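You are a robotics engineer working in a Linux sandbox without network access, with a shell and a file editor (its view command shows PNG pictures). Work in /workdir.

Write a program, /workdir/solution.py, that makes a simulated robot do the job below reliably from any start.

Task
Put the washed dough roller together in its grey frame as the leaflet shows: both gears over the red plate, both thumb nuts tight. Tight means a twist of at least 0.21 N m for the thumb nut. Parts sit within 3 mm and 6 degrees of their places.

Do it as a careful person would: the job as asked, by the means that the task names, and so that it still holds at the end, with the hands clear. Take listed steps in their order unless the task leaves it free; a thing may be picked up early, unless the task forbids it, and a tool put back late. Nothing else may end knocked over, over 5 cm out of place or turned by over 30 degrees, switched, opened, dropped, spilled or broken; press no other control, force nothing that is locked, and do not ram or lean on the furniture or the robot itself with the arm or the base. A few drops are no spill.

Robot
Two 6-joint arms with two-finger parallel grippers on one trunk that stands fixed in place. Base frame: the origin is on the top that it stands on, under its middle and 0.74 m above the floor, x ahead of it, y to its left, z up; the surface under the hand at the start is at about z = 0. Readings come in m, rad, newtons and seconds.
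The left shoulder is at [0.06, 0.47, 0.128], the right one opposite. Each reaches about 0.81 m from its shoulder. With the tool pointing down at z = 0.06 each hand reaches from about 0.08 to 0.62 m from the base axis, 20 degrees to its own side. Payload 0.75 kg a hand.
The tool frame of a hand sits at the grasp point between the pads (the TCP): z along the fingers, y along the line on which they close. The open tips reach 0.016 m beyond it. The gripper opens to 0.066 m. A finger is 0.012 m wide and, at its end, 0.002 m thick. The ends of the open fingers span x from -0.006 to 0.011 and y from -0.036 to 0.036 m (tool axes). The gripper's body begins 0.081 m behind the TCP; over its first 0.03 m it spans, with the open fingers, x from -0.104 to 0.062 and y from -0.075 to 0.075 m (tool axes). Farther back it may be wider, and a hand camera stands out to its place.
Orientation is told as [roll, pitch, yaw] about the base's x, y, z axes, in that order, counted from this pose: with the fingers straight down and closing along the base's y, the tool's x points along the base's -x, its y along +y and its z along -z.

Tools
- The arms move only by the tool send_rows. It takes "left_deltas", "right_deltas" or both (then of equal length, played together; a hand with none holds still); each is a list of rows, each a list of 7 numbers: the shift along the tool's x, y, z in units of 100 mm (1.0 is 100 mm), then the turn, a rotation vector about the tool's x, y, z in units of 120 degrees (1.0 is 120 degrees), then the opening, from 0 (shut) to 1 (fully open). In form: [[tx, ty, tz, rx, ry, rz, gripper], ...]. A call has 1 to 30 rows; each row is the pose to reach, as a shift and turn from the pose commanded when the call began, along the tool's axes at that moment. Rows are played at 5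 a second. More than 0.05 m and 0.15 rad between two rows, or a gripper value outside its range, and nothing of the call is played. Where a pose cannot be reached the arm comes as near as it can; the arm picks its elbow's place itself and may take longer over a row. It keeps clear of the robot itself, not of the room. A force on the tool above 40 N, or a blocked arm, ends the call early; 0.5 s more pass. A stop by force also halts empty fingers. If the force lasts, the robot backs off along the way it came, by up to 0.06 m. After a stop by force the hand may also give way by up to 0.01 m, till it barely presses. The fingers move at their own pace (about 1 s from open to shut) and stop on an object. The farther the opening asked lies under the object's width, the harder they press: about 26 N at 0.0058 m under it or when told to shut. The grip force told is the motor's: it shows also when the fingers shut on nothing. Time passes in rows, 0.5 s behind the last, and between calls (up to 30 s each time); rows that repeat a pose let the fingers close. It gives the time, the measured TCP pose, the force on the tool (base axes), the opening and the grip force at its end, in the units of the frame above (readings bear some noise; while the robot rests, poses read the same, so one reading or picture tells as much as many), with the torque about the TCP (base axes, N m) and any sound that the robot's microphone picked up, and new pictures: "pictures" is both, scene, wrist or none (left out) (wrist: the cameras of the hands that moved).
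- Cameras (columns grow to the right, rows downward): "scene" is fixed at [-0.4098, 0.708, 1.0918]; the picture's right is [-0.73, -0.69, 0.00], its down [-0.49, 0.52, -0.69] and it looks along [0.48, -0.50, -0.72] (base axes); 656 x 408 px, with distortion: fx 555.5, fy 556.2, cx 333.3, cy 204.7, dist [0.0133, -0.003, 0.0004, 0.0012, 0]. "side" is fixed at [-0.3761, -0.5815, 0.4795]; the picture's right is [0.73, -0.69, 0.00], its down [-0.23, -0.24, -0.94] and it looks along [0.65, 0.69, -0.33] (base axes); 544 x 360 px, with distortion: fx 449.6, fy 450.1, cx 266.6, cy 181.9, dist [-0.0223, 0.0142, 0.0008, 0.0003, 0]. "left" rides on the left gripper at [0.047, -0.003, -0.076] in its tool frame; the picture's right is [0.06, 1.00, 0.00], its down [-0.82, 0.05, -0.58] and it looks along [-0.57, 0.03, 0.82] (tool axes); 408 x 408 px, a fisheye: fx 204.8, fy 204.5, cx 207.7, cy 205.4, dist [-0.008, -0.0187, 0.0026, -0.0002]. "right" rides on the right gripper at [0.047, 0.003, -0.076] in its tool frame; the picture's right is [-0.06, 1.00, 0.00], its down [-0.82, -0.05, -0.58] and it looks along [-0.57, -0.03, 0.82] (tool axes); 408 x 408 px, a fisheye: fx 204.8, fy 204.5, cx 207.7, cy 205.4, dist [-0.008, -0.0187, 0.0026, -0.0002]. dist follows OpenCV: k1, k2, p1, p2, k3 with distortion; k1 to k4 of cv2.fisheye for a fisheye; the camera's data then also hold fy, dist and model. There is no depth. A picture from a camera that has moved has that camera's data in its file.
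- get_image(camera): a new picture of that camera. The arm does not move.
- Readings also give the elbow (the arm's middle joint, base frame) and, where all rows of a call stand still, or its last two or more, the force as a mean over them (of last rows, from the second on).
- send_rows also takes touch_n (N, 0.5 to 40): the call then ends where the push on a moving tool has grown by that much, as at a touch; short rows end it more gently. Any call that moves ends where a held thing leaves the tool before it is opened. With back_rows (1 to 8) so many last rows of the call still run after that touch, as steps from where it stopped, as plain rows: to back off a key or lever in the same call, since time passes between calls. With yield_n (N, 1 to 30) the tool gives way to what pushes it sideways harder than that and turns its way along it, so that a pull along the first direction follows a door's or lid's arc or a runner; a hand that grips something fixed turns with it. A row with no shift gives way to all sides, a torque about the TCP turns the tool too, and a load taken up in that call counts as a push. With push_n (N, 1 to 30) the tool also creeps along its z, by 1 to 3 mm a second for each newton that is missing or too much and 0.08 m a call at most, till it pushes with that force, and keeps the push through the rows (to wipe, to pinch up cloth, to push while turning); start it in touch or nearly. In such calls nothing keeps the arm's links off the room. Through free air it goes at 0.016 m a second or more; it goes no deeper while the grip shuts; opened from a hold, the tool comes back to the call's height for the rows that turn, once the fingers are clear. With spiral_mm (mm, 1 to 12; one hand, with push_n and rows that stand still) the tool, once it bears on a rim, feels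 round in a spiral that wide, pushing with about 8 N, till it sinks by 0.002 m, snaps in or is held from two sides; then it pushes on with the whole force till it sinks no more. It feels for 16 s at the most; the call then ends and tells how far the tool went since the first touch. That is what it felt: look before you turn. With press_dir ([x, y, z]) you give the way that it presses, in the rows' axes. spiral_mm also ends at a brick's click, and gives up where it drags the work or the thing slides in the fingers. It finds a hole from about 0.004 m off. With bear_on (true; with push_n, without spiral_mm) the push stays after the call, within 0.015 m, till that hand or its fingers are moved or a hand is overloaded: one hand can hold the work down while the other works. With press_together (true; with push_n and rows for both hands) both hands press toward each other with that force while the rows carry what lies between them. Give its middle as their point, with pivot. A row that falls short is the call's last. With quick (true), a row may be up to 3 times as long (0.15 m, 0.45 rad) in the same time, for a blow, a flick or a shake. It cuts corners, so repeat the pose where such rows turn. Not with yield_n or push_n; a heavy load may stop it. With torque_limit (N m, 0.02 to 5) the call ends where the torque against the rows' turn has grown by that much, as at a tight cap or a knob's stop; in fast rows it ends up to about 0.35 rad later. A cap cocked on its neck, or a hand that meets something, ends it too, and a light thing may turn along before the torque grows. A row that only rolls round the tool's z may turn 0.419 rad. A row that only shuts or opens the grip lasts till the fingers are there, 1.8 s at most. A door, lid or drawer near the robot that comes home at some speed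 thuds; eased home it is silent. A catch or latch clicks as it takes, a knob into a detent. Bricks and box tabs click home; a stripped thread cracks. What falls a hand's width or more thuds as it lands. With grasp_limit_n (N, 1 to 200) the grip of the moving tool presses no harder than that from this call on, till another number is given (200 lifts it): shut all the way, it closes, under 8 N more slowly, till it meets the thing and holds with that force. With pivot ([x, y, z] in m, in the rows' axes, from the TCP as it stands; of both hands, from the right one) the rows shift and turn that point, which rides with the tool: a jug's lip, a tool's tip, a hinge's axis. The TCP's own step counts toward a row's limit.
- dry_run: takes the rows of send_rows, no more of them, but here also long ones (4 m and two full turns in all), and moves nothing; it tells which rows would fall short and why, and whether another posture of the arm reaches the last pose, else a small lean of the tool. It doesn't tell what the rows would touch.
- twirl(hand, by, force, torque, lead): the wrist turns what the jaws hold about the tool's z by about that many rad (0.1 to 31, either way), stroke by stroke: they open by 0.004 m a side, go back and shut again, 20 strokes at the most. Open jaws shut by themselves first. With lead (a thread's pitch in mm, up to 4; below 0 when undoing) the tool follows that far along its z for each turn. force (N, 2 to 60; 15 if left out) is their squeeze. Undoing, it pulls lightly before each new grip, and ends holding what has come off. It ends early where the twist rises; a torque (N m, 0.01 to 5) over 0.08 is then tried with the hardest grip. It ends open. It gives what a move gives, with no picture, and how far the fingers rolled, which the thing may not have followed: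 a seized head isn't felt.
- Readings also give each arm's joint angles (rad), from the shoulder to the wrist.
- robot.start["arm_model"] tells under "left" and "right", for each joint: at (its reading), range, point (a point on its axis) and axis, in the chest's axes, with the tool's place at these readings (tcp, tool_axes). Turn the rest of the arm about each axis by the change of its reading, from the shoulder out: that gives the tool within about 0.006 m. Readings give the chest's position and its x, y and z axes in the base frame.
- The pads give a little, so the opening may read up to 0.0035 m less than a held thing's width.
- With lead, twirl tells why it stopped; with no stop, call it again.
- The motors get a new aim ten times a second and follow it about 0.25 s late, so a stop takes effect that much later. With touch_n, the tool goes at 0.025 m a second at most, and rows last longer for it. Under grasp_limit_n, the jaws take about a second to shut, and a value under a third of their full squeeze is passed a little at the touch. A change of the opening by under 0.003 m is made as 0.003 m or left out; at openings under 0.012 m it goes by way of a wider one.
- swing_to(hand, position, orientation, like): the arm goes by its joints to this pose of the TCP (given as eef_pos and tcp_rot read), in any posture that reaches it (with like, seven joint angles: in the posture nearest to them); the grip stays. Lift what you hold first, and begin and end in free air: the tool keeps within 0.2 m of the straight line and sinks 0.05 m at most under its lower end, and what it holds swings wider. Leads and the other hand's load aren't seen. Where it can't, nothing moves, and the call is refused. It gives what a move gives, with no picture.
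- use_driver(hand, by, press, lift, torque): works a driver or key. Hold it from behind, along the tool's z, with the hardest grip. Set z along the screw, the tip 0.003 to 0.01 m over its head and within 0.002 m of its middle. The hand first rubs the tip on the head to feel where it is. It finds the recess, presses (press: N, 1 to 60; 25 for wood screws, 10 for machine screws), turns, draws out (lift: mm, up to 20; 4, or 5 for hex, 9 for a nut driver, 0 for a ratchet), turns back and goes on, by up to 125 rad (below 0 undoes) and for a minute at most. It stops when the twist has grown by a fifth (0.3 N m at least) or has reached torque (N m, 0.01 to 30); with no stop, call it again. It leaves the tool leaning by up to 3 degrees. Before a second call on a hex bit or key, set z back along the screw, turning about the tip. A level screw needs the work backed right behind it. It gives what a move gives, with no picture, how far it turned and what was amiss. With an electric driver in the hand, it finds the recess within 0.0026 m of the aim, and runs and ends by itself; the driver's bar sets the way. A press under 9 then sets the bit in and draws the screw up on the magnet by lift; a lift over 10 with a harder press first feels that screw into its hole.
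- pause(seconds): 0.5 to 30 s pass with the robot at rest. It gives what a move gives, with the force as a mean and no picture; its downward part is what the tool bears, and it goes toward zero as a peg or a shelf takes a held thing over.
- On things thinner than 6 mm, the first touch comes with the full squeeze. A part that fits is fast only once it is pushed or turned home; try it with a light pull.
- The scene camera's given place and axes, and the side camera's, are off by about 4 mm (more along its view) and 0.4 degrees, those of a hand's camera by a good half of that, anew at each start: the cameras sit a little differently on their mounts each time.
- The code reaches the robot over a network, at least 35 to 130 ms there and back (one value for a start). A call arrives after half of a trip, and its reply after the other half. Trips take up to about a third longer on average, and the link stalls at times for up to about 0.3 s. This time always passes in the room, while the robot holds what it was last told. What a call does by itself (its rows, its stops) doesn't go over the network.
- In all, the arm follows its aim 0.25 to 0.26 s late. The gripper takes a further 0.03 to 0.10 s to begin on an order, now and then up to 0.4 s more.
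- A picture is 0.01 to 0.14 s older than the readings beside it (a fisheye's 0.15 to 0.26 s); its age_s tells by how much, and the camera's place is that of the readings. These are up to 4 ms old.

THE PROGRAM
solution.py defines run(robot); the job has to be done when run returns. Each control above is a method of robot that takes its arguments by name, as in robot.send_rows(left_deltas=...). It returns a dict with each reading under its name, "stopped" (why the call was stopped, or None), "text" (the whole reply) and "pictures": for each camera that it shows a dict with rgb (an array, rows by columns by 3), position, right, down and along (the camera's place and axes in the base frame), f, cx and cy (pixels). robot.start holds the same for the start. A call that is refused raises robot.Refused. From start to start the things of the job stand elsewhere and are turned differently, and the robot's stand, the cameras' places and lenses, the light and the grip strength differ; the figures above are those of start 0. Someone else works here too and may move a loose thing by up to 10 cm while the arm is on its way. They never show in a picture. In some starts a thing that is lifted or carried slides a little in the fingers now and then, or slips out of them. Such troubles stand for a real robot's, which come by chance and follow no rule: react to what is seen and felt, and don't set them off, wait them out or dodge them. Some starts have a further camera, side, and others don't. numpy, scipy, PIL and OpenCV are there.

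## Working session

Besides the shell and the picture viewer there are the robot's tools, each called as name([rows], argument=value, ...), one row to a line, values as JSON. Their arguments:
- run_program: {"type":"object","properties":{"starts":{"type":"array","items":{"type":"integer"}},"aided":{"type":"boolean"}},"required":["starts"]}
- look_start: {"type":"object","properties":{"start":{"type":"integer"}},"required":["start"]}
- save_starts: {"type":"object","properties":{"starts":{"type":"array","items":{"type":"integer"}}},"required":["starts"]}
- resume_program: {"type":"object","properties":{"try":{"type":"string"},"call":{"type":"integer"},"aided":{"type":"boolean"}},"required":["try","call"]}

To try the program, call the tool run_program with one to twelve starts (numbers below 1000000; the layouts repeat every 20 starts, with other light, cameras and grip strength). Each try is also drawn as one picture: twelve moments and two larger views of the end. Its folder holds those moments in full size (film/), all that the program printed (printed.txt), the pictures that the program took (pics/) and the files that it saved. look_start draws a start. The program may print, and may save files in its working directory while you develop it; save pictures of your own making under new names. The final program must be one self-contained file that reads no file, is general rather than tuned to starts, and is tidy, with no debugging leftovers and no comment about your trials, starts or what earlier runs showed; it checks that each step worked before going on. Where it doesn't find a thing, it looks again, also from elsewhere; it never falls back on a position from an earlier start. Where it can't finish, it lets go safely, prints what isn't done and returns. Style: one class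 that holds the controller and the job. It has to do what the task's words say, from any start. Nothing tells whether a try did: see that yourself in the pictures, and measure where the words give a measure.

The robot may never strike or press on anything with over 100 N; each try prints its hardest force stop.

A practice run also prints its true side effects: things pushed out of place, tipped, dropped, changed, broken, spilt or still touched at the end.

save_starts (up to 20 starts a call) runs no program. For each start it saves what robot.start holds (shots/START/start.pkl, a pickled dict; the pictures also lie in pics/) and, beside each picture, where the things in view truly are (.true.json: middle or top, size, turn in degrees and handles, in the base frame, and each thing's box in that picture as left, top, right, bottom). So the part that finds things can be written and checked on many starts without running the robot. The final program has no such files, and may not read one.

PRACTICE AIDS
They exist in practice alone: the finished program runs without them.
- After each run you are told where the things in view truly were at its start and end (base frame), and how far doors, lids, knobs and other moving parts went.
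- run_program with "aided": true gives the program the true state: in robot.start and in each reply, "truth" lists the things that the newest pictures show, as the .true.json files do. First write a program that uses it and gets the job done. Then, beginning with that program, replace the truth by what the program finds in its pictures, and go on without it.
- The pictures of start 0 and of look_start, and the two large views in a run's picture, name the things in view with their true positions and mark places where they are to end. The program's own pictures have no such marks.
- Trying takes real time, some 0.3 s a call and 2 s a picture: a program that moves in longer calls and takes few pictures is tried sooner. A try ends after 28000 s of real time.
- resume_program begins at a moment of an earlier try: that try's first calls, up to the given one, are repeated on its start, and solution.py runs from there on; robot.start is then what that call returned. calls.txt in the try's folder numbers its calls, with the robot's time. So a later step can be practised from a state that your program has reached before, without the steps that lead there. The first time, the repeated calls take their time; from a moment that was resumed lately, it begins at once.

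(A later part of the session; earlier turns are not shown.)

```bash
cd /workdir && cat src/e_job.py
```

```text
# ---------------------------------------------------------------- the job

GOOD_MATCH, SURE_MATCH = 0.5, 0.62
MOST_MOVES = 60
LOOK_HEIGHT = 45 * MM
JAW_ROOM = 14 * MM
ROLL = np.eye(6)[5]
TIGHT, TWIST, TWIST_DOUBT = 0.21, 0.29, 0.03
# Offsets in millimetres at which a part is offered to its seat, one after the other.
OFFERS = [(0, 0), (0, 0), (0.9, 0), (-0.9, 0), (0, 0.9), (0, -0.9)]
SEATED_SLACK = (0.8 * MM, 0.8 * MM, 2 * MM, 2.5 * DEG, 1.5 * DEG, 1 * DEG)
HELD_SLACK = (1.5 * MM, 0.8 * MM, 1.5 * MM, 1.2 * DEG, 1.5 * DEG, 1.2 * DEG)
# Ways to start or end a journey: how far up, how far away from the frame, and how far the arm leans back.
CLIMBS = [(0, 0, 0), (0.02, 0, 0), (0.04, 0, 0), (0.04, 0.015, 0), (0, 0, 0.15), (0.07, 0, 0), (0.07, 0.03, 0),
          (0.04, 0, 0.2), (0.11, 0, 0), (0.11, 0.04, 0), (0, 0, 0.45), (0.08, 0.03, 0.25), (0.14, 0.04, 0.3)]
# Places from which an arm looks round: x, y toward its own side, z, yaw toward the other side, pitch.
FIRST_LOOKS = [(0.29, 0.09, 0.27, 0, 0), (0.25, 0.13, 0.26, 90, 0), (0.27, 0.09, 0.26, 0, 28)]
LATER_LOOKS = [(0.17, 0.11, 0.23, -30, 0), (0.22, 0.27, 0.19, 75, 10), (0.22, 0.31, 0.22, 0, 0),
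               (0.37, 0.27, 0.19, 110, 5), (0.43, 0.32, 0.22, 0, 22), (0.38, 0.11, 0.24, 20, 8)]
OUTER_LOOKS = [(0.42, 0.5, 0.22, 20, 22), (0.33, 0.66, 0.22, -30, 10), (0.33, 0.5, 0.22, -100, 10),
               (0.1, 0.17, 0.25, 110, 0)]


def is_home(offset, share=1.0):
    """Whether a measured shift and turn from a seat lie safely within a share of what is allowed."""
    return norm(offset[:3]) < share * 2.7 * MM and norm(offset[3:]) < share * 5 * DEG


def middle_of(part):
    return apply(part.pose, part.kind.shape.centre)


def straight_up(rise=LOOK_HEIGHT):
    """A path of shifts away from a grasp."""
    return [Z * 5 * MM, Z * rise]


def slant(kind, pose):
    """The angle by which a part is out of upright."""
    return min(np.arccos(np.clip((pose @ alike)[2, 2], -1, 1)) for alike in kind.alike)


def bodies(parts, without):
    return [(part.kind.body, part.pose) for part in parts if not any(part is other for other in without)]


class Assembler:
    """Controls both arms and puts the dough roller together."""

    def __init__(self, robot):
        self.robot = robot
        self.arms = [make_arm(robot.start, name) for name in ('right', 'left')]
        self.frame = self.leaflet = self.rest = None
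        self.loose, self.seated, self.sightings, self.barred, self.tumbled = [], [], [], [], set()
        self.shrouded = self.shaken = False
        self.take_reading(robot.start)
        for arm in self.arms:
            arm.aim = arm.q
            self.find_mount(arm, robot.start)

    # ------------------------------------------------------------ talking to the robot

    def take_reading(self, reply):
        for arm in self.arms:
            roll = -arm.outward * reply[arm.name + '_joint angles'][6]
            arm.q = solve_joints(arm, read_tool(reply, arm.name), roll)
            arm.tool = true_tool(arm, arm.q)
            arm.width, arm.force = reply[arm.name + '_gripper_width'], reply[arm.name + '_ft_force']
            arm.torque = -forward(arm, arm.q)[:3, 2] @ reply[arm.name + '_torque']

    def command(self, arm, name, **arguments):
        """Makes a call that moves an arm, and tells whether it ran to its end."""
        reply = getattr(self.robot, name)(**arguments)
        self.take_reading(reply)
        arm.parked = False
        if reply['stopped'] or 'out of reach' in reply['text']:
            log('STOP', name, notes(reply['text']), 'at', arm.tool[:3, 3] / MM, 'w', arm.width / MM)  #D
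            arm.aim, arm.aim_known = arm.q + self.lag(arm, arm.q, np.zeros(6)), False
        if arm.part and arm.width < 0.3 * arm.grasp.width:
            raise InterruptedError('the part has slipped out of the fingers')
        return not reply['stopped']

    def lag(self, arm, q, way):
        return (arm.lag * lag_terms(arm, q, way)).sum(1)

    def send(self, arm, aims, pace=0.14):
        """Plays joint aims as rows, with as many rows between them as the row limits call for."""
        rows, last = [], arm.aim
        for aim in aims:
            count = int(np.abs(aim - last).max() / 3) + 1
            while True:
                steps = np.linspace(last, aim, count + 1)
                poses = [forward(arm, q) for q in steps]
                moves = np.array([twist(inverse(a) @ b) for a, b in zip(poses, poses[1:])])
                excess = max(norm(moves[:, :3]).max() / 0.035, norm(moves[:, 3:]).max() / pace)
                if excess <= 1:
                    break
                count = int(count * excess) + 1
            rows += list(steps[1:])
            last = aim
        rows.append(last)
        batch = int(3.1 / pace)
        for first in range(0, len(rows), batch):
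            back = inverse(forward(arm, arm.aim))
            deltas = [[*(twist(back @ forward(arm, q)) / np.repeat([0.1, 120 * DEG], 3)).tolist(), arm.grip]
                      for q in rows[first:first + batch]]
            arm.aim = rows[first:first + batch][-1]
            if not self.command(arm, 'send_rows', **{arm.name + '_deltas': deltas}):
                return False
        return True

    def follow(self, arm, path, free=True):
        """Drives the joints along a path, leading each by the lag that it is known to show."""
        self.regain_aim(arm)
        aims, here, way = [], arm.q, np.zeros(6)
        for q in path:
            moving = np.abs(q - here) > 7e-4
            way, here = np.where(moving, np.sign(q - here), way), np.where(moving, q, here)
            aims.append(here + self.lag(arm, here, way))
        done = self.send(arm, aims)
        note('move', arm=arm.name, aim=arm.aim, q=arm.q, want=here, way=way, free=free, known=arm.aim_known, part=arm.part and arm.part.kind.name, load=lag_terms(arm, arm.q, way)[:, 1], n=len(path))  #D
        if free and arm.aim_known:
            learn_lag(arm, way)
        return done

    def line(self, arm, goal, step=10 * MM, free=True):
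        """Moves the tool straight to a true pose."""
        move = twist(inverse(arm.tool) @ goal)
        count = int(max(norm(move[:3]) / step, norm(move[3:]) / 0.1)) + 1
        return self.follow(arm, [joints_for(arm, between(arm.tool, goal, (k + 1) / count), arm.q[5])
                                 for k in range(count)], free)

    def miss(self, arm, goal, point):
        """What the point of the tool lacks of its place at the goal: shift and turn in the base frame."""
        return np.r_[apply(goal, point) - apply(arm.tool, point), twist(goal @ inverse(arm.tool))[3:]]

    def settle(self, arm, goal, point, slack, tries=8, free=True):
        """Nudges single joints until a point of the tool is within the slack of its place at the goal."""
        for count in range(tries + 1):
            miss = self.miss(arm, goal, point) / slack
            if np.abs(miss).max() < 1 or count == tries:
                break
            slopes = jacobian(arm, arm.q, apply(forward(arm, arm.q), point)) / np.c_[list(slack)]
            step = best_nudge(slopes, miss)
            if not step.any():
                step = best_nudge(slopes, 4 * miss) / 4
            if not self.follow(arm, [arm.q + step], free):
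                break
        log('  settle', count, self.miss(arm, goal, point) / ([MM] * 3 + [DEG] * 3))  #D
        return np.abs(miss).max() < 1

    def set_jaws(self, arm, opening):
        """Opens or shuts the jaws with every joint eased off."""
        self.follow(arm, [arm.q])
        arm.grip = float(np.clip(opening / FULL_OPENING, 0, 1))
        self.send(arm, [arm.aim, arm.aim])

    def regain_aim(self, arm):
        """After a stop the commanded pose is unknown; a swing on the spot sets it anew."""
        if not arm.aim_known:
            aim = arm.q + self.lag(arm, arm.q, np.zeros(6))
            tool = forward(arm, aim) @ TOOL_DOWN
            like = np.insert(aim * [-arm.outward, 1, 1, -arm.outward, 1, -arm.outward], 2, 0)
            arm.aim, arm.aim_known = aim, True
            try:
                self.command(arm, 'swing_to', hand=arm.name, position=tool[:3, 3].tolist(), like=like.tolist(),
                             orientation=Rotation.from_matrix(tool[:3, :3]).as_euler('xyz').tolist())
            except self.robot.Refused:
                log('! swing refused', traceback.format_exc()[-200:])  #D
                arm.aim, arm.aim_known = arm.q, False

    # ------------------------------------------------------------ getting about

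    def fixtures(self, *without):
        """The frame with what is seated in it, and the leaflet."""
        things = [(FRAME, self.frame), (LEAFLET_STAND, self.leaflet)] + bodies(self.seated, without)
        return [thing for thing in things if thing[1] is not None]

    def scenery(self, *without):
        return self.fixtures(*without) + bodies(self.loose, without) + [(REST, self.rest)] * (self.rest is not None)

    def bounds(self):
        return [(WALL, self.leaflet)] * (self.leaflet is not None) + [(ROBOT_FEET, np.eye(4))]

    def obstacles(self, *without):
        return self.scenery(*without) + self.bounds() + [(SHROUD, self.frame)] * self.shrouded

    def climbs(self, arm, q):
        """Ways up from some joints, as lists of joints, lowest first: straight, slanting outward, leaning back."""
        tool = forward(arm, q)
        outward = unit((tool - (np.eye(4) if self.frame is None else self.frame))[:3, 3] * [1, 1, 0])
        for up, out, lean in CLIMBS:
            shifts = np.linspace(np.zeros(3), Z * up + outward * out, int(up / 0.02) + 1)
            steps = [solve_joints(arm, rigid(shift) @ tool, q[5]) for shift in shifts]
            steps.append(steps[-1] + lean * np.array([0, -1, 0, 0, 0.6, 0]))
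            low = JOINT_LOW + np.eye(6)[2] * (arm.crank + LEAST_BEND)
            yield list(np.clip(steps, np.minimum(low, q), np.maximum(JOINT_HIGH, q)))

    def route(self, arm, end):
        """Joints along the lowest way to the joints `end` that keeps clear of everything."""
        points = hand_points(arm.width)[::3]
        if arm.part:
            points = np.vstack([points, apply(arm.held, arm.part.kind.skin)])
        things, floor = self.obstacles(), 0.045 if self.leaflet is not None else 0.18

        def room(q):
            tool = forward(arm, q + arm.errors[:6])
            placed = apply(tool, points)
            return min(clearance(placed, things), placed[:, 2].min() - floor), tool[:3, 3]

        def lack(path, enough=np.inf):
            """The most that a path lacks of the room wanted, which grows with the distance from its ends."""
            most = 0.0
            for a, b in zip(path, path[1:]):
                for q in np.linspace(a, b, int(np.abs(b - a) @ JOINT_SWEEP / 0.02) + 2)[1:]:
                    if most < enough:
                        gap, place = room(q)
                        wanted = min(0.022, *(g - 2 * MM + 0.2 * norm(place - p) for g, p in ends))
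                        most = max(most, wanted - gap + 6 * max(0, min(wanted, 2 * MM) - gap))
            return most

        ends, least, best = [room(arm.q), room(end)], np.inf, None
        ups, downs = ([(lack(path), path) for path in self.climbs(arm, q)] for q in (arm.q, end))
        for i, j in sorted(itertools.product(range(len(CLIMBS)), repeat=2), key=sum):
            (up_lack, up), (down_lack, down) = ups[i], downs[j]
            if max(up_lack, down_lack) < least - MM:
                most = max(up_lack, down_lack, lack([up[-1], down[-1]], least - MM))
                if most < least - MM:
                    least, best = most, up[1:] + down[::-1]
        if least > 4 * MM: log('  route short by', round(least / MM, 1), 'ends', [round(g / MM, 1) for g, p in ends], 'gap', round(min(clearance(apply(forward(arm, q + arm.errors[:6]), points), things) for a, b in zip(best, best[1:]) for q in np.linspace(a, b, 25)) / MM, 1))  #D
        return best

    def travel(self, arm, goal):
        """Goes through free air to a true tool pose, once the other arm is out of the way."""
        for other in self.arms:
            if other is not arm:
                self.park(other)
        self.go(arm, joints_for(arm, goal))

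    def go(self, arm, end):
        for _ in range(3):
            if self.follow(arm, self.route(arm, end)):
                return
            self.line(arm, raised(arm.tool, 0.03), free=False)
        raise RuntimeError('the %s hand is blocked on its way' % arm.name)

    def park(self, arm):
        if not arm.parked:
            self.go(arm, joints_for(arm, hand_pose([0.3, 0.5 * arm.outward, 0.26])))
            arm.parked = True

    # ------------------------------------------------------------ calibration

    def find_mount(self, arm, start):
        """Finds where the hand camera really sits from the fingers in its picture."""
        view = make_view(start['pictures'][arm.name])
        view.pose = arm.told_mount = inverse(read_tool(start, arm.name)) @ view.pose
        found = fit_points(view, lambda motion: finger_lines(arm.width), rigid(view.pose[:3, 3]),
                           [2 * MM] * 3 + [0.003] * 3, (8, 8, 6, 5, 4, 3, 2, 1.5, 1, 1, 0.8, 0.7, 0.7))
        arm.mount = inverse(found.motion) @ view.pose if found.quality > 0.5 else view.pose
        arm.lens = {key: vars(view)[key] for key in ('fisheye', 'focal', 'centre', 'dist', 'usable')}

    def look(self, arm):
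        picture = self.robot.get_image(camera=arm.name)['pictures'][arm.name]
        view = make_view(picture)
        arm.q = view.q = solve_joints(arm, view.pose @ inverse(arm.told_mount), arm.q[5])
        return self.place_view(arm, view)

    def place_view(self, arm, view):
        """Gives a picture that was just taken the true places of its camera and of the fingers."""
        arm.tool, view.pose = true_tool(arm, view.q), true_camera(arm, view.q, arm.errors)
        view.fingers = [(FINGERS[side], arm.tool @ rigid(Y * side * arm.width / 2)) for side in FINGERS]
        view.fingers.append((RAIL, arm.tool))
        return view

    def search_frame(self, view):
        """The frame's fit in a picture from an arm that is not calibrated yet."""
        fits = []
        for _, pixel in blobs(colour_masks(view)['red'])[:3]:
            plate = rigid(at_height(view, pixel, RED_PLATE[2]))
            poses = [plate @ turn(Z, yaw * DEG) @ rigid(-RED_PLATE) for yaw in range(0, 360, 6)]
            for _, pose, middle in rank(view, FRAME, poses, reach=18, blur=2.5)[:3]:
                fits.append(self.fit_frame(view, slid(view, FRAME, pose, middle), rough=True))
        return max(fits, key=lambda found: found.quality * found.shown ** 0.5, default=None)

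    def fit_frame(self, view, pose, hiders=(), rough=False):
        slack, spreads = [4 * MM] * 3 + [0.012] * 3, (5, 4, 3, 2, 1.5, 1.2, 1, 0.8, 0.7)
        if rough:
            slack, spreads = [0.02] * 3 + [0.06] * 3, (9, 8, 7, 6, 5, 4) + spreads
        return fit(view, FRAME, pose, slack, hiders, rigid(view.pose[:3, 3]), spreads)

    def sight_frame(self, arm, view):
        """Adds a view of the frame to the calibration of an arm."""
        known = sum(sighting.arm is arm for sighting in self.sightings)
        found = self.fit_frame(view, self.frame, rough=known < 3) if known else self.search_frame(view)
        log('  sight', arm.name, found and (round(found.quality, 2), round(found.shown, 2), twist(inverse(found.centre) @ found.motion @ found.centre) * 1e3))  #D
        if found: snap('sight', view, [(FRAME, found.pose)])  #D
        if found is None or found.quality < 0.5 or found.shown < 0.4:
            return
        doubt = np.linalg.inv(found.information + np.eye(6)) + np.diag([0.6 * MM] * 3 + [0.002] * 3) ** 2
        self.sightings.append(Bunch(arm=arm, q=view.q, weight=np.linalg.cholesky(np.linalg.inv(doubt)).T,
                                    before=inverse(found.centre) @ view.pose,
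                                    after=inverse(found.pose) @ found.centre))
        if self.frame is None:
            self.frame = found.pose
        self.calibrate()
        self.place_view(arm, view)

    def calibrate(self):
        """Finds the errors of both arms, and the frame's place, that agree best with all sightings."""
        def unpack(values):
            errors = {arm.name: values[15 * k:15 * k + 15] * ERROR_SPREAD for k, arm in enumerate(self.arms)}
            return errors, rigid([*values[30:32] * 0.01, 0], Z * values[32] * 0.03)

        def misses(values):
            errors, frame = unpack(values)
            return np.concatenate([values[:30]] + [
                s.weight @ twist(s.before @ inverse(true_camera(s.arm, s.q, errors[s.arm.name])) @ frame @ s.after)
                for s in self.sightings])

        values = np.r_[np.concatenate([arm.errors / ERROR_SPREAD for arm in self.arms]),
                       self.frame[:2, 3] / 0.01, np.arctan2(self.frame[1, 0], self.frame[0, 0]) / 0.03]
        for tolerance in (1e3, 10, 3, 3):
            now = misses(values)
            slopes = np.transpose([misses(values + step) - now for step in np.eye(33) * 1e-4]) / 1e-4
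            weights = (1 + (now / tolerance) ** 2) ** -0.25
            values -= np.linalg.lstsq(slopes * weights[:, None], now * weights, rcond=None)[0]
        errors, self.frame = unpack(values)
        for arm in self.arms:
            arm.errors = errors[arm.name]
        self.cal_residual = misses(values)[30:].reshape(-1, 6)  #D

    def find_leaflet(self, views):
        """Finds the leaflet, which stands somewhere beyond the frame and faces the robot."""
        poses = [rigid(self.frame[:3, 3] + [x, y, 0], -Z * np.pi / 2)
                 for x in np.arange(0.12, 0.32, 0.008) for y in np.arange(-0.16, 0.17, 0.008)]
        scores = {id(pose): 0.0 for pose in poses}
        for view in views:
            for score, pose, _ in rank(view, LEAFLET, poses, [(FRAME, self.frame)], blur=2.5, alike=True):
                scores[id(pose)] += score
        pose = max(poses, key=lambda pose: scores[id(pose)])
        fits = [fit(view, LEAFLET, pose, (0.01, 0.01, MM, 0.002, 0.002, 0.04), [(FRAME, self.frame)],
                    spreads=(6, 5, 4, 3, 2, 1.5, 1, 1)) for view in views]
        best = max(fits, key=lambda found: found.quality * found.shown)
        log('leaflet', twist(best.pose) * 1e3, [(round(f.quality, 2), round(f.shown, 2)) for f in fits])  #D
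        if best.quality > 0.4:
            self.leaflet = best.pose
```

```bash
cd /workdir && cat src/f_track.py src/g_plan.py
```

```text
    # ------------------------------------------------------------ keeping track of the loose parts

    def wanting(self, kind):
        return len(self.free_seats(kind))

    def unlist(self, part):
        self.loose = [other for other in self.loose if other is not part]
        self.seated = [other for other in self.seated if other is not part]

    def free_seats(self, kind):
        return [seat for seat in kind.seats if not any(part.seat is seat for part in self.seated)]

    def notice(self, view, far=0.42, sought=None):
        """Brings the list of loose parts up to date with a picture. Returns the pose of the part sought."""
        eye, seen, doubted = view.pose[:3, 3], None, []
        for part in list(self.loose):
            span, hiders = norm(part.pose[:3, 3] - eye), self.scenery(part)
            if part is sought or (span < far and not part.aloft
                                  and visible_edges(view, part.kind.shape, part.pose, hiders)[1] > 0.7):
                found = refind(view, part.kind, part.pose, hiders, part is sought and part.kind.name in self.tumbled
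                               and part.kind.handwheel is None)
                fits = found.score > GOOD_MATCH or part is sought and found.quality > 0.65
                if not fits and (part is sought or found.area > 60 and found.filled < 0.3 and found.quality < 0.55):
                    log('  unlist', part.kind.name, part.pose[:2, 3] / MM, round(found.quality, 2), round(found.filled, 2), round(found.score, 2))  #D
                    self.unlist(part)
                elif part is sought or span < part.span + 0.03:
                    part.score = max(found.score, GOOD_MATCH)
                    if fits:
                        part.pose, part.span = grounded(view, part.kind.shape, found), span
                    if part is sought:
                        seen = found.pose
                    elif part.score < SURE_MATCH:
                        doubted.append(part)
        for colour in ('brass', 'green', 'blue', 'black'):
            known = [(shape, pose) for shape, pose in self.scenery(*doubted) if shape is not REST]
            for area, pixel in blobs(colour_masks(view)[colour] & ~widened(silhouette(view, known), 2)):
                place = at_height(view, pixel, 0.015)
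                if norm(place - eye) < far and clearance(place[None], self.bounds()) > 0:
                    self.add_part(view, colour, area, pixel, self.scenery(*doubted))
        rollers = [part.pose for part in self.loose if part.kind.handwheel is not None and part.pose[2, 3] > 0.029]
        if len(rollers) == 2 and abs(norm(rollers[0][:3, 3] - rollers[1][:3, 3]) - 0.09) < 0.01:
            middle = between(*rollers, 0.5)
            self.rest = rigid(middle[:3, 3] * [1, 1, 0], Z * np.arctan2(middle[1, 0], middle[0, 0]))
        snap('notice', view, [(part.kind.shape, part.pose) for part in self.loose], self.fixtures())  #D
        return seen

    def add_part(self, view, colour, area, pixel, hiders):
        """Lists the part that a patch of colour turns out to be."""
        matches = [(identify(view, kind, area, pixel, hiders, [kind.laid] + kind.rests * (kind.name in self.tumbled)),
                    kind) for kind in STEPS if kind.colour == colour and self.wanting(kind)]
        matches = [(found, kind) for found, kind in matches if found and found.score > GOOD_MATCH and found.shown > 0.6]
        if matches:
            found, kind = max(matches, key=lambda pair: pair[0].score)
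            self.enlist(Bunch(kind=kind, pose=grounded(view, kind.shape, found), score=found.score, aloft=False,
                              span=norm(found.pose[:3, 3] - view.pose[:3, 3])))

    def enlist(self, part):
        """Lists a loose part in place of poorer finds at its spot, unless it can't be there."""
        skin = apply(part.pose, part.kind.skin)
        rivals = [other for other in self.loose if norm(middle_of(other) - middle_of(part)) < 15 * MM
                  or clearance(skin, [(other.kind.body, other.pose)]) < -1.4 * MM]
        if clearance(skin, self.fixtures()) > -3.5 * MM and all(
                other.score < part.score or other.kind is part.kind and other.span > part.span + 0.03
                for other in rivals):
            for other in rivals:
                self.unlist(other)
            self.loose.append(part)

    def look_from(self, arm, x, y, z, yaw, pitch):
        """The view from one of an arm's looking places, or None if the hand can't go there."""
        tool = hand_pose([x, y * arm.outward, z], -arm.outward * yaw * DEG, pitch * DEG)
        if strain(arm, tool) < np.inf and clearance(apply(tool, hand_points(arm.width)), self.obstacles()) > 0.025:
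            self.travel(arm, tool)
            return self.look(arm)
        return None

    def vantages(self, part, handy, pitches=(-15, 0, 15, 30)):
        """Arms and tool poses from which a part and its height show well, best first."""
        shape, hiders, things = part.kind.shape, self.scenery(part), self.obstacles()
        middle, ranking = middle_of(part), []
        for arm, yaw, pitch in itertools.product(self.arms, range(0, 360, 45), pitches):
            for span in (0.14, 0.18, 0.23, 0.29):
                tool = hand_pose(middle, yaw * DEG, pitch * DEG)
                tool[:3, 3] -= apply(tool @ arm.mount, Z * span) - middle
                cost = strain(arm, tool) + 20 * (arm is not handy)
                if cost < 32 and clearance(apply(tool, hand_points(FULL_OPENING)[::2]), things) > 0.014:
                    view = Bunch(pose=tool @ arm.mount, fingers=[], **arm.lens)
                    index, share = visible_edges(view, shape, part.pose, hiders, 80)
                    points = apply(part.pose, shape.points[index])
                    pixels, normals = edge_pixels(view, points, shape.along[index] @ part.pose[:3, :3].T)
                    shifts = ((project(view, points + Z * MM) - pixels) * normals).sum(1)
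                    ranking.append((share ** 2 * (shifts @ shifts) / (len(index) + 1) / (1 + cost / 20), arm, tool))
                    break
        return [entry[1:] for entry in sorted(ranking, key=lambda entry: -entry[0])]

    def stray_spots(self, kind, views):
        """Where the views show a part's colour, and nothing that is known accounts for it."""
        parts = self.loose + self.seated
        known = [(part.kind.patch, part.pose) for part in parts if part.kind.colour == kind.colour]
        known += [(LEAFLET_STAND, self.leaflet)] + [(REST, self.rest)] * (kind.colour in ('brass', 'black'))
        if kind.colour == 'black':
            known += [(HANDWHEEL, part.pose) for part in parts if part.kind.handwheel] + [(FRAME_WALLS, self.frame)]
        known = [thing for thing in known if thing[1] is not None]
        spots = coloured_spots(views, kind.colour, self.scenery() + self.bounds(), known)
        return [spot for spot in spots if min(norm((spot - arm.shoulder)[:2]) for arm in self.arms) > 0.125]

    def inspect(self, kind, spot):
        """Looks from several sides at a spot that shows a part's colour, and lists the part if it is there."""
        part, views = Bunch(kind=kind, pose=rigid(spot - kind.shape.centre), span=0.0), []
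        for arm, tool in self.vantages(part, min(self.arms, key=lambda arm: arm.parked), (-25, -10, 5)):
            sight = unit(apply(tool, arm.mount[:3, 3]) - spot)
            if len(views) < 5 and all(sight @ unit(view.pose[:3, 3] - spot) < np.cos(25 * DEG) for view in views):
                self.travel(arm, tool)
                views.append(self.square_up(self.look(arm)))
        if len(views) < 2:
            return
        spot = next((other for other in self.stray_spots(kind, views) if norm(other - spot) < 0.04), spot)
        part.score, part.pose = locate(views, kind, spot, self.scenery())
        log('! inspect', kind.name, spot / MM, len(views), round(part.score, 2), part.pose is not None and (middle_of(part) / MM, part.pose[2, :3]))  #D
        for k, view in enumerate(views): snap('inspect', view, [(kind.shape, part.pose)] * (part.pose is not None), self.scenery(), k + 1 - len(views))  #D
        if part.score > GOOD_MATCH:
            if kind.handwheel is not None:
                part.pose = part.pose @ turn(X, np.arctan2(-part.pose[2, 1], part.pose[2, 2]))
            part.aloft = clearance(apply(part.pose, kind.skin) * [1, 1, 0] + Z * 4 * MM, [(FRAME, self.frame)]) < 0
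            self.enlist(part)
            self.adopt(part)

    def adopt(self, part):
        """Counts a part as set in if it has dropped right into a free seat."""
        for seat, alike in itertools.product(self.free_seats(part.kind), part.kind.alike):
            if not part.kind.pitch and is_home(twist(inverse(self.frame @ seat @ alike) @ part.pose)):
                log('! adopted', part.kind.name)  #D
                self.unlist(part)
                part.way = min(self.ways_to_seat(part.kind, seat).values(), key=lambda way: way.cost)
                part.pose, part.seat = self.frame @ seat, seat
                return self.seated.append(part)
        return None

    def square_up(self, view):
        """Corrects the place of a view by the frame, if that shows in it."""
        shift = self.frame @ inverse(self.frame_in(view, self.scenery()))
        view.pose, view.fingers = shift @ view.pose, [(shape, shift @ pose) for shape, pose in view.fingers]
        return view

    def search(self, kind):
        """Looks for the parts of a kind, keeping well above the frame if one of them may have fallen on it."""
        arms = sorted(self.arms, key=lambda arm: arm.parked)
        self.park(arms[0])
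        self.shrouded = kind.name in self.tumbled
        self.look_over(kind, arms)
        self.shrouded = False

    def look_over(self, kind, arms):
        """Looks over the table and the frame again, until all parts of a kind that are wanted have been seen."""
        def enough(score):
            return sum(part.kind is kind and part.score > score for part in self.loose) >= self.wanting(kind)

        self.loose, views, tried = [part for part in self.loose if part.kind is not kind], [], []
        for arm in arms:
            for place in FIRST_LOOKS + LATER_LOOKS + OUTER_LOOKS:
                view = self.look_from(arm, *place)
                if view is not None:
                    views.append(self.square_up(view))
                    self.notice(view)
                if enough(SURE_MATCH):
                    return
            checkpoint(self, 'search', (kind, len(views)))  #D
            for spot in self.stray_spots(kind, views)[:4]:
                if not enough(GOOD_MATCH) and all(norm(spot - other) > 0.015 for other in tried):
                    tried.append(spot)
                    self.inspect(kind, spot)
            if enough(GOOD_MATCH):
                return

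    def survey(self):
        """Calibrates both arms on the frame and lists all that lies on the table."""
        if self.frame is not None: return  #D
        for arm in self.arms:
            views = []
            for place in FIRST_LOOKS + LATER_LOOKS:
                view = self.look_from(arm, *place) if self.leaflet is not None or place[0] < 0.3 else None
                if view is None:
                    continue
                self.sight_frame(arm, view)
                if sum(sighting.arm is arm for sighting in self.sightings) < 3:
                    views.append(view)
                    continue
                if self.leaflet is None:
                    for earlier in views:
                        earlier.pose = true_camera(arm, earlier.q, arm.errors)
                    self.find_leaflet(views + [view])
                self.notice(view)
            if sum(sighting.arm is arm for sighting in self.sightings) < 3:
                raise RuntimeError('the frame was not found')
        report_survey(self)  #D

    # ------------------------------------------------------------ planning

    def choices(self, kind, allowed):
        return {(arm.name, index) for arm in self.arms for index, grasp in enumerate(kind.grasps) if allowed(grasp)}

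    def ways_to_hold(self, kind, pose, things, rise, among=None, drops=(0.0,)):
        """For each arm and grasp that suits a part at a pose: its cost, the part's turn and its drop."""
        ways = {}
        among = self.choices(kind, lambda grasp: grasp.cost < MAKESHIFT) if among is None else among
        for arm, (index, grasp) in itertools.product(self.arms, enumerate(kind.grasps)):
            key = arm.name, index
            for count, alike in enumerate(kind.alike if key in among else ()):
                tool = pose @ alike @ grasp.tool
                if tool[2, 2] > -np.cos(61 * DEG):
                    continue
                cost = (max(strain(arm, tool), strain(arm, raised(tool, rise))) + kind.lean_cost * count
                        + 5 * (1 + tool[2, 2]))
                for drop, room in itertools.product(drops, (JAW_ROOM, JAW_ROOM / 2)):
                    least = ways[key].cost if key in ways else np.inf
                    total = cost + drop / (4 * MM) + 3 * (room < JAW_ROOM)
                    if total < least:
                        total += crowding(raised(tool, drop), min(grasp.width + room, FULL_OPENING), things)
                    if total < least:
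                        ways[key] = Bunch(arm=arm, grasp=grasp, cost=total, alike=alike, drop=drop, room=room)
        return ways

    def ways_to_seat(self, kind, seat):
        return self.ways_to_hold(kind, self.frame @ seat, self.fixtures() + self.bounds(), kind.hover,
                                 self.choices(kind, lambda grasp: grasp.seats), kind.drops)

    def way_out(self, part, tool, opening, rise, things, carried):
        """Shifts by which a hand at a part gets out and up, aside first if need be; None if there is no way."""
        hand, skin = apply(tool, hand_points(opening)), apply(part.pose, part.kind.skin)
        checks = [(hand, things + [(part.kind.body, part.pose)], 0.5 * MM)]
        checks += [(skin, things, min(clearance(skin, things), 0) - 1.5 * MM)] * carried
        asides = [-tool[:3, 2]] + [unit(side * self.frame[:3, k] + Z / 4) for side in (1, -1) for k in (0, 1)]
        for step in [Z * 5 * MM] + [aside * length for length in (0.012, 0.03, 0.06) for aside in asides]:
            corners = [0 * Z, step, step + Z * max(rise - step[2], 0)]
            shifts = np.vstack([np.linspace(a, b, int(norm(b - a) / 0.008) + 2) for a, b in zip(corners, corners[1:])])
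            if all(clearance(points + shift, others, 2 * MM) > least
                   for shift in shifts for points, others, least in checks):
                return corners[1:] if norm(step) < 6 * MM else [unit(step) * 5 * MM] + corners[1:]
        return None

    def ways_to_take(self, part, *without):
        """The ways to hold a loose part where it lies, each with its way out."""
        kind, things = part.kind, self.obstacles(part, *without)
        if not part.aloft and slant(kind, part.pose) < 0.2:
            ways = self.ways_to_hold(kind, part.pose, things, LOOK_HEIGHT)
            for way in ways.values():
                way.path = straight_up()
            if ways:
                return ways
        rise = max(LOOK_HEIGHT, part.aloft * (0.15 - apply(part.pose, kind.skin)[:, 2].min()))
        ways = self.ways_to_hold(kind, part.pose, things, LOOK_HEIGHT, self.choices(kind, lambda grasp: True))
        for way in ways.values():
            tool = part.pose @ way.alike @ way.grasp.tool
            way.path = self.way_out(part, tool, min(way.grasp.width + way.room, FULL_OPENING), rise, things, True)
            way.cost += strain(way.arm, rigid(way.path[-1]) @ tool) + 2 * (len(way.path) - 2) if way.path else np.inf
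        return {key: way for key, way in ways.items() if way.cost < np.inf}

    def best_pair(self, picks, places):
        """The cheapest grasp that serves at both ends of a move."""
        plans = [Bunch(pick=picks[key], place=places[key], spot=None,
                       cost=picks[key].cost + places[key].cost + picks[key].grasp.cost)
                 for key in picks if key in places]
        return min(plans, key=lambda plan: plan.cost, default=None)

    def free_spots(self, part, rests):
        """For places on the table, handiest first, the poses in which a part has room there."""
        things, used = self.obstacles(part) + self.barred, []
        poses = [pose for rest in rests for pose in headings(part.kind, rest, 30)]
        spots = [np.array([x, y, 0]) for x in np.arange(0.1, 0.5, 0.02) for y in np.arange(-0.36, 0.37, 0.02)]
        room = [clearance(spot + cylinder(20, 5, 30) * MM, things, 0.07) for spot in spots]
        remote = [max(norm(spot[:2] - arm.shoulder[:2]) for arm in self.arms) for spot in spots]
        for k in np.argsort(np.subtract(remote, np.multiply(room, 3))):
            if room[k] > 0.012 and all(norm(spots[k] - spot) > 0.05 for spot in used):
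                placed = [rigid(spots[k] - apply(pose, part.kind.shape.centre) * [1, 1, 0]) @ pose for pose in poses]
                placed = [pose for pose in placed if clearance(apply(pose, part.kind.skin[::2]), things) > 0.014]
                if placed:
                    used.append(spots[k])
                    yield placed

    def relay(self, part, picks, places):
        """A move to a spot from which the part can go straight to its seat, or where it lies more upright."""
        kind, things, best = part.kind, self.obstacles(part), None
        awry = np.inf if part.aloft else slant(kind, part.pose)
        rests = [rest for rest in kind.rests if rest is kind.rests[0] or slant(kind, rest) < awry - 0.5]
        for count, poses in enumerate(itertools.islice(self.free_spots(part, rests), 14)):
            if best and count >= (2 if awry > 0.5 else 3 if best.cost < 18 else 7):
                break
            for pose in poses:
                there = self.ways_to_hold(kind, pose, things, LOOK_HEIGHT, picks.keys() | places.keys())
                plan, onward = self.best_pair(picks, there), self.best_pair(there, places)
                if plan and (onward or slant(kind, pose) < awry - 0.5):
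                    plan.spot = pose
                    plan.cost += min(onward.cost if onward else 99, 30 + 20 * slant(kind, pose))
                    if best is None or plan.cost < best.cost:
                        best = plan
        return best

    def bring_near(self, part, picks):
        """A move to a spot where more grasps suit a part than where it lies."""
        kind, things, plans = part.kind, self.obstacles(part), []
        now = len(self.ways_to_hold(kind, part.pose, things, LOOK_HEIGHT))
        for poses in itertools.islice(self.free_spots(part, kind.rests), 8):
            for pose in poses if len(plans) < 12 else ():
                plan = self.best_pair(picks, self.ways_to_hold(kind, pose, things, LOOK_HEIGHT, picks))
                if plan:
                    plan.spot, plan.gain = pose, len(self.ways_to_hold(kind, pose, things, LOOK_HEIGHT)) - now
                    plans += [plan] * (plan.gain > 0)
        return max(plans, key=lambda plan: plan.gain - plan.cost, default=None)

    def make_room(self, part):
        """A move that takes away a neighbour which keeps the hands from a part."""
        for other in sorted(self.loose, key=lambda other: norm(other.pose[:3, 3] - part.pose[:3, 3]))[1:5]:
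            if self.ways_to_take(part, other):
                picks = self.ways_to_take(other)
                plan = self.relay(other, picks, picks)
                if plan:
                    plan.part = other
                    log('PLAN room', other.kind.name, other.pose[:3, 3] / MM, 'via', plan.spot[:2, 3] / MM)  #D
                    return plan
        return None

    def plan(self, kind):
        """The next move for a kind of part: straight to a seat if that is easy, else to a better spot."""
        seats = self.free_seats(kind)
        parts = sorted((part for part in self.loose if part.kind is kind), key=lambda part: -part.score)[:len(seats)]
        parts = [part for part in parts if part.aloft] or parts
        picks, places = [self.ways_to_take(part) for part in parts], [self.ways_to_seat(kind, seat) for seat in seats]
        direct = {(p, s): self.best_pair(picks[p], places[s]) for p in range(len(parts)) for s in range(len(seats))}
        costs = {key: min(plan.cost, 60) if plan else 60 for key, plan in direct.items()}
        for p, s in sorted(costs, key=lambda key: (costs[key] + costs.get((1 - key[0], 1 - key[1]), 0), costs[key])):
            plan = direct[p, s]
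            if costs[p, s] > 24 and picks[p]:
                other = self.relay(parts[p], picks[p], places[s])
                if not plan or other and other.cost + 10 < plan.cost:
                    plan = other or self.bring_near(parts[p], picks[p])
            if plan:
                plan.part, plan.seat = parts[p], seats[s]
                log('PLAN', kind.name, plan.pick.arm.name, 'from', parts[p].pose[:3, 3] / MM, 'to', seats[s][:2, 3] / MM, 'via', None if plan.spot is None else (plan.spot[:2, 3] / MM, plan.spot[2, :3]), 'cost %.1f=%.1f+%.1f+%.1f' % (plan.cost, plan.pick.cost, plan.place.cost, plan.pick.grasp.cost), 'tilt', round(np.degrees(np.arccos(min(1, -(parts[p].pose @ plan.pick.alike @ plan.pick.grasp.tool)[2, 2])))), 'drop', plan.place.drop / MM)  #D
                return plan
        log('NO PLAN', kind.name, len(parts), [len(p) for p in picks], [len(p) for p in places])  #D
        return next(filter(None, (self.make_room(part) for part, ways in zip(parts, picks) if not ways)), None)
```

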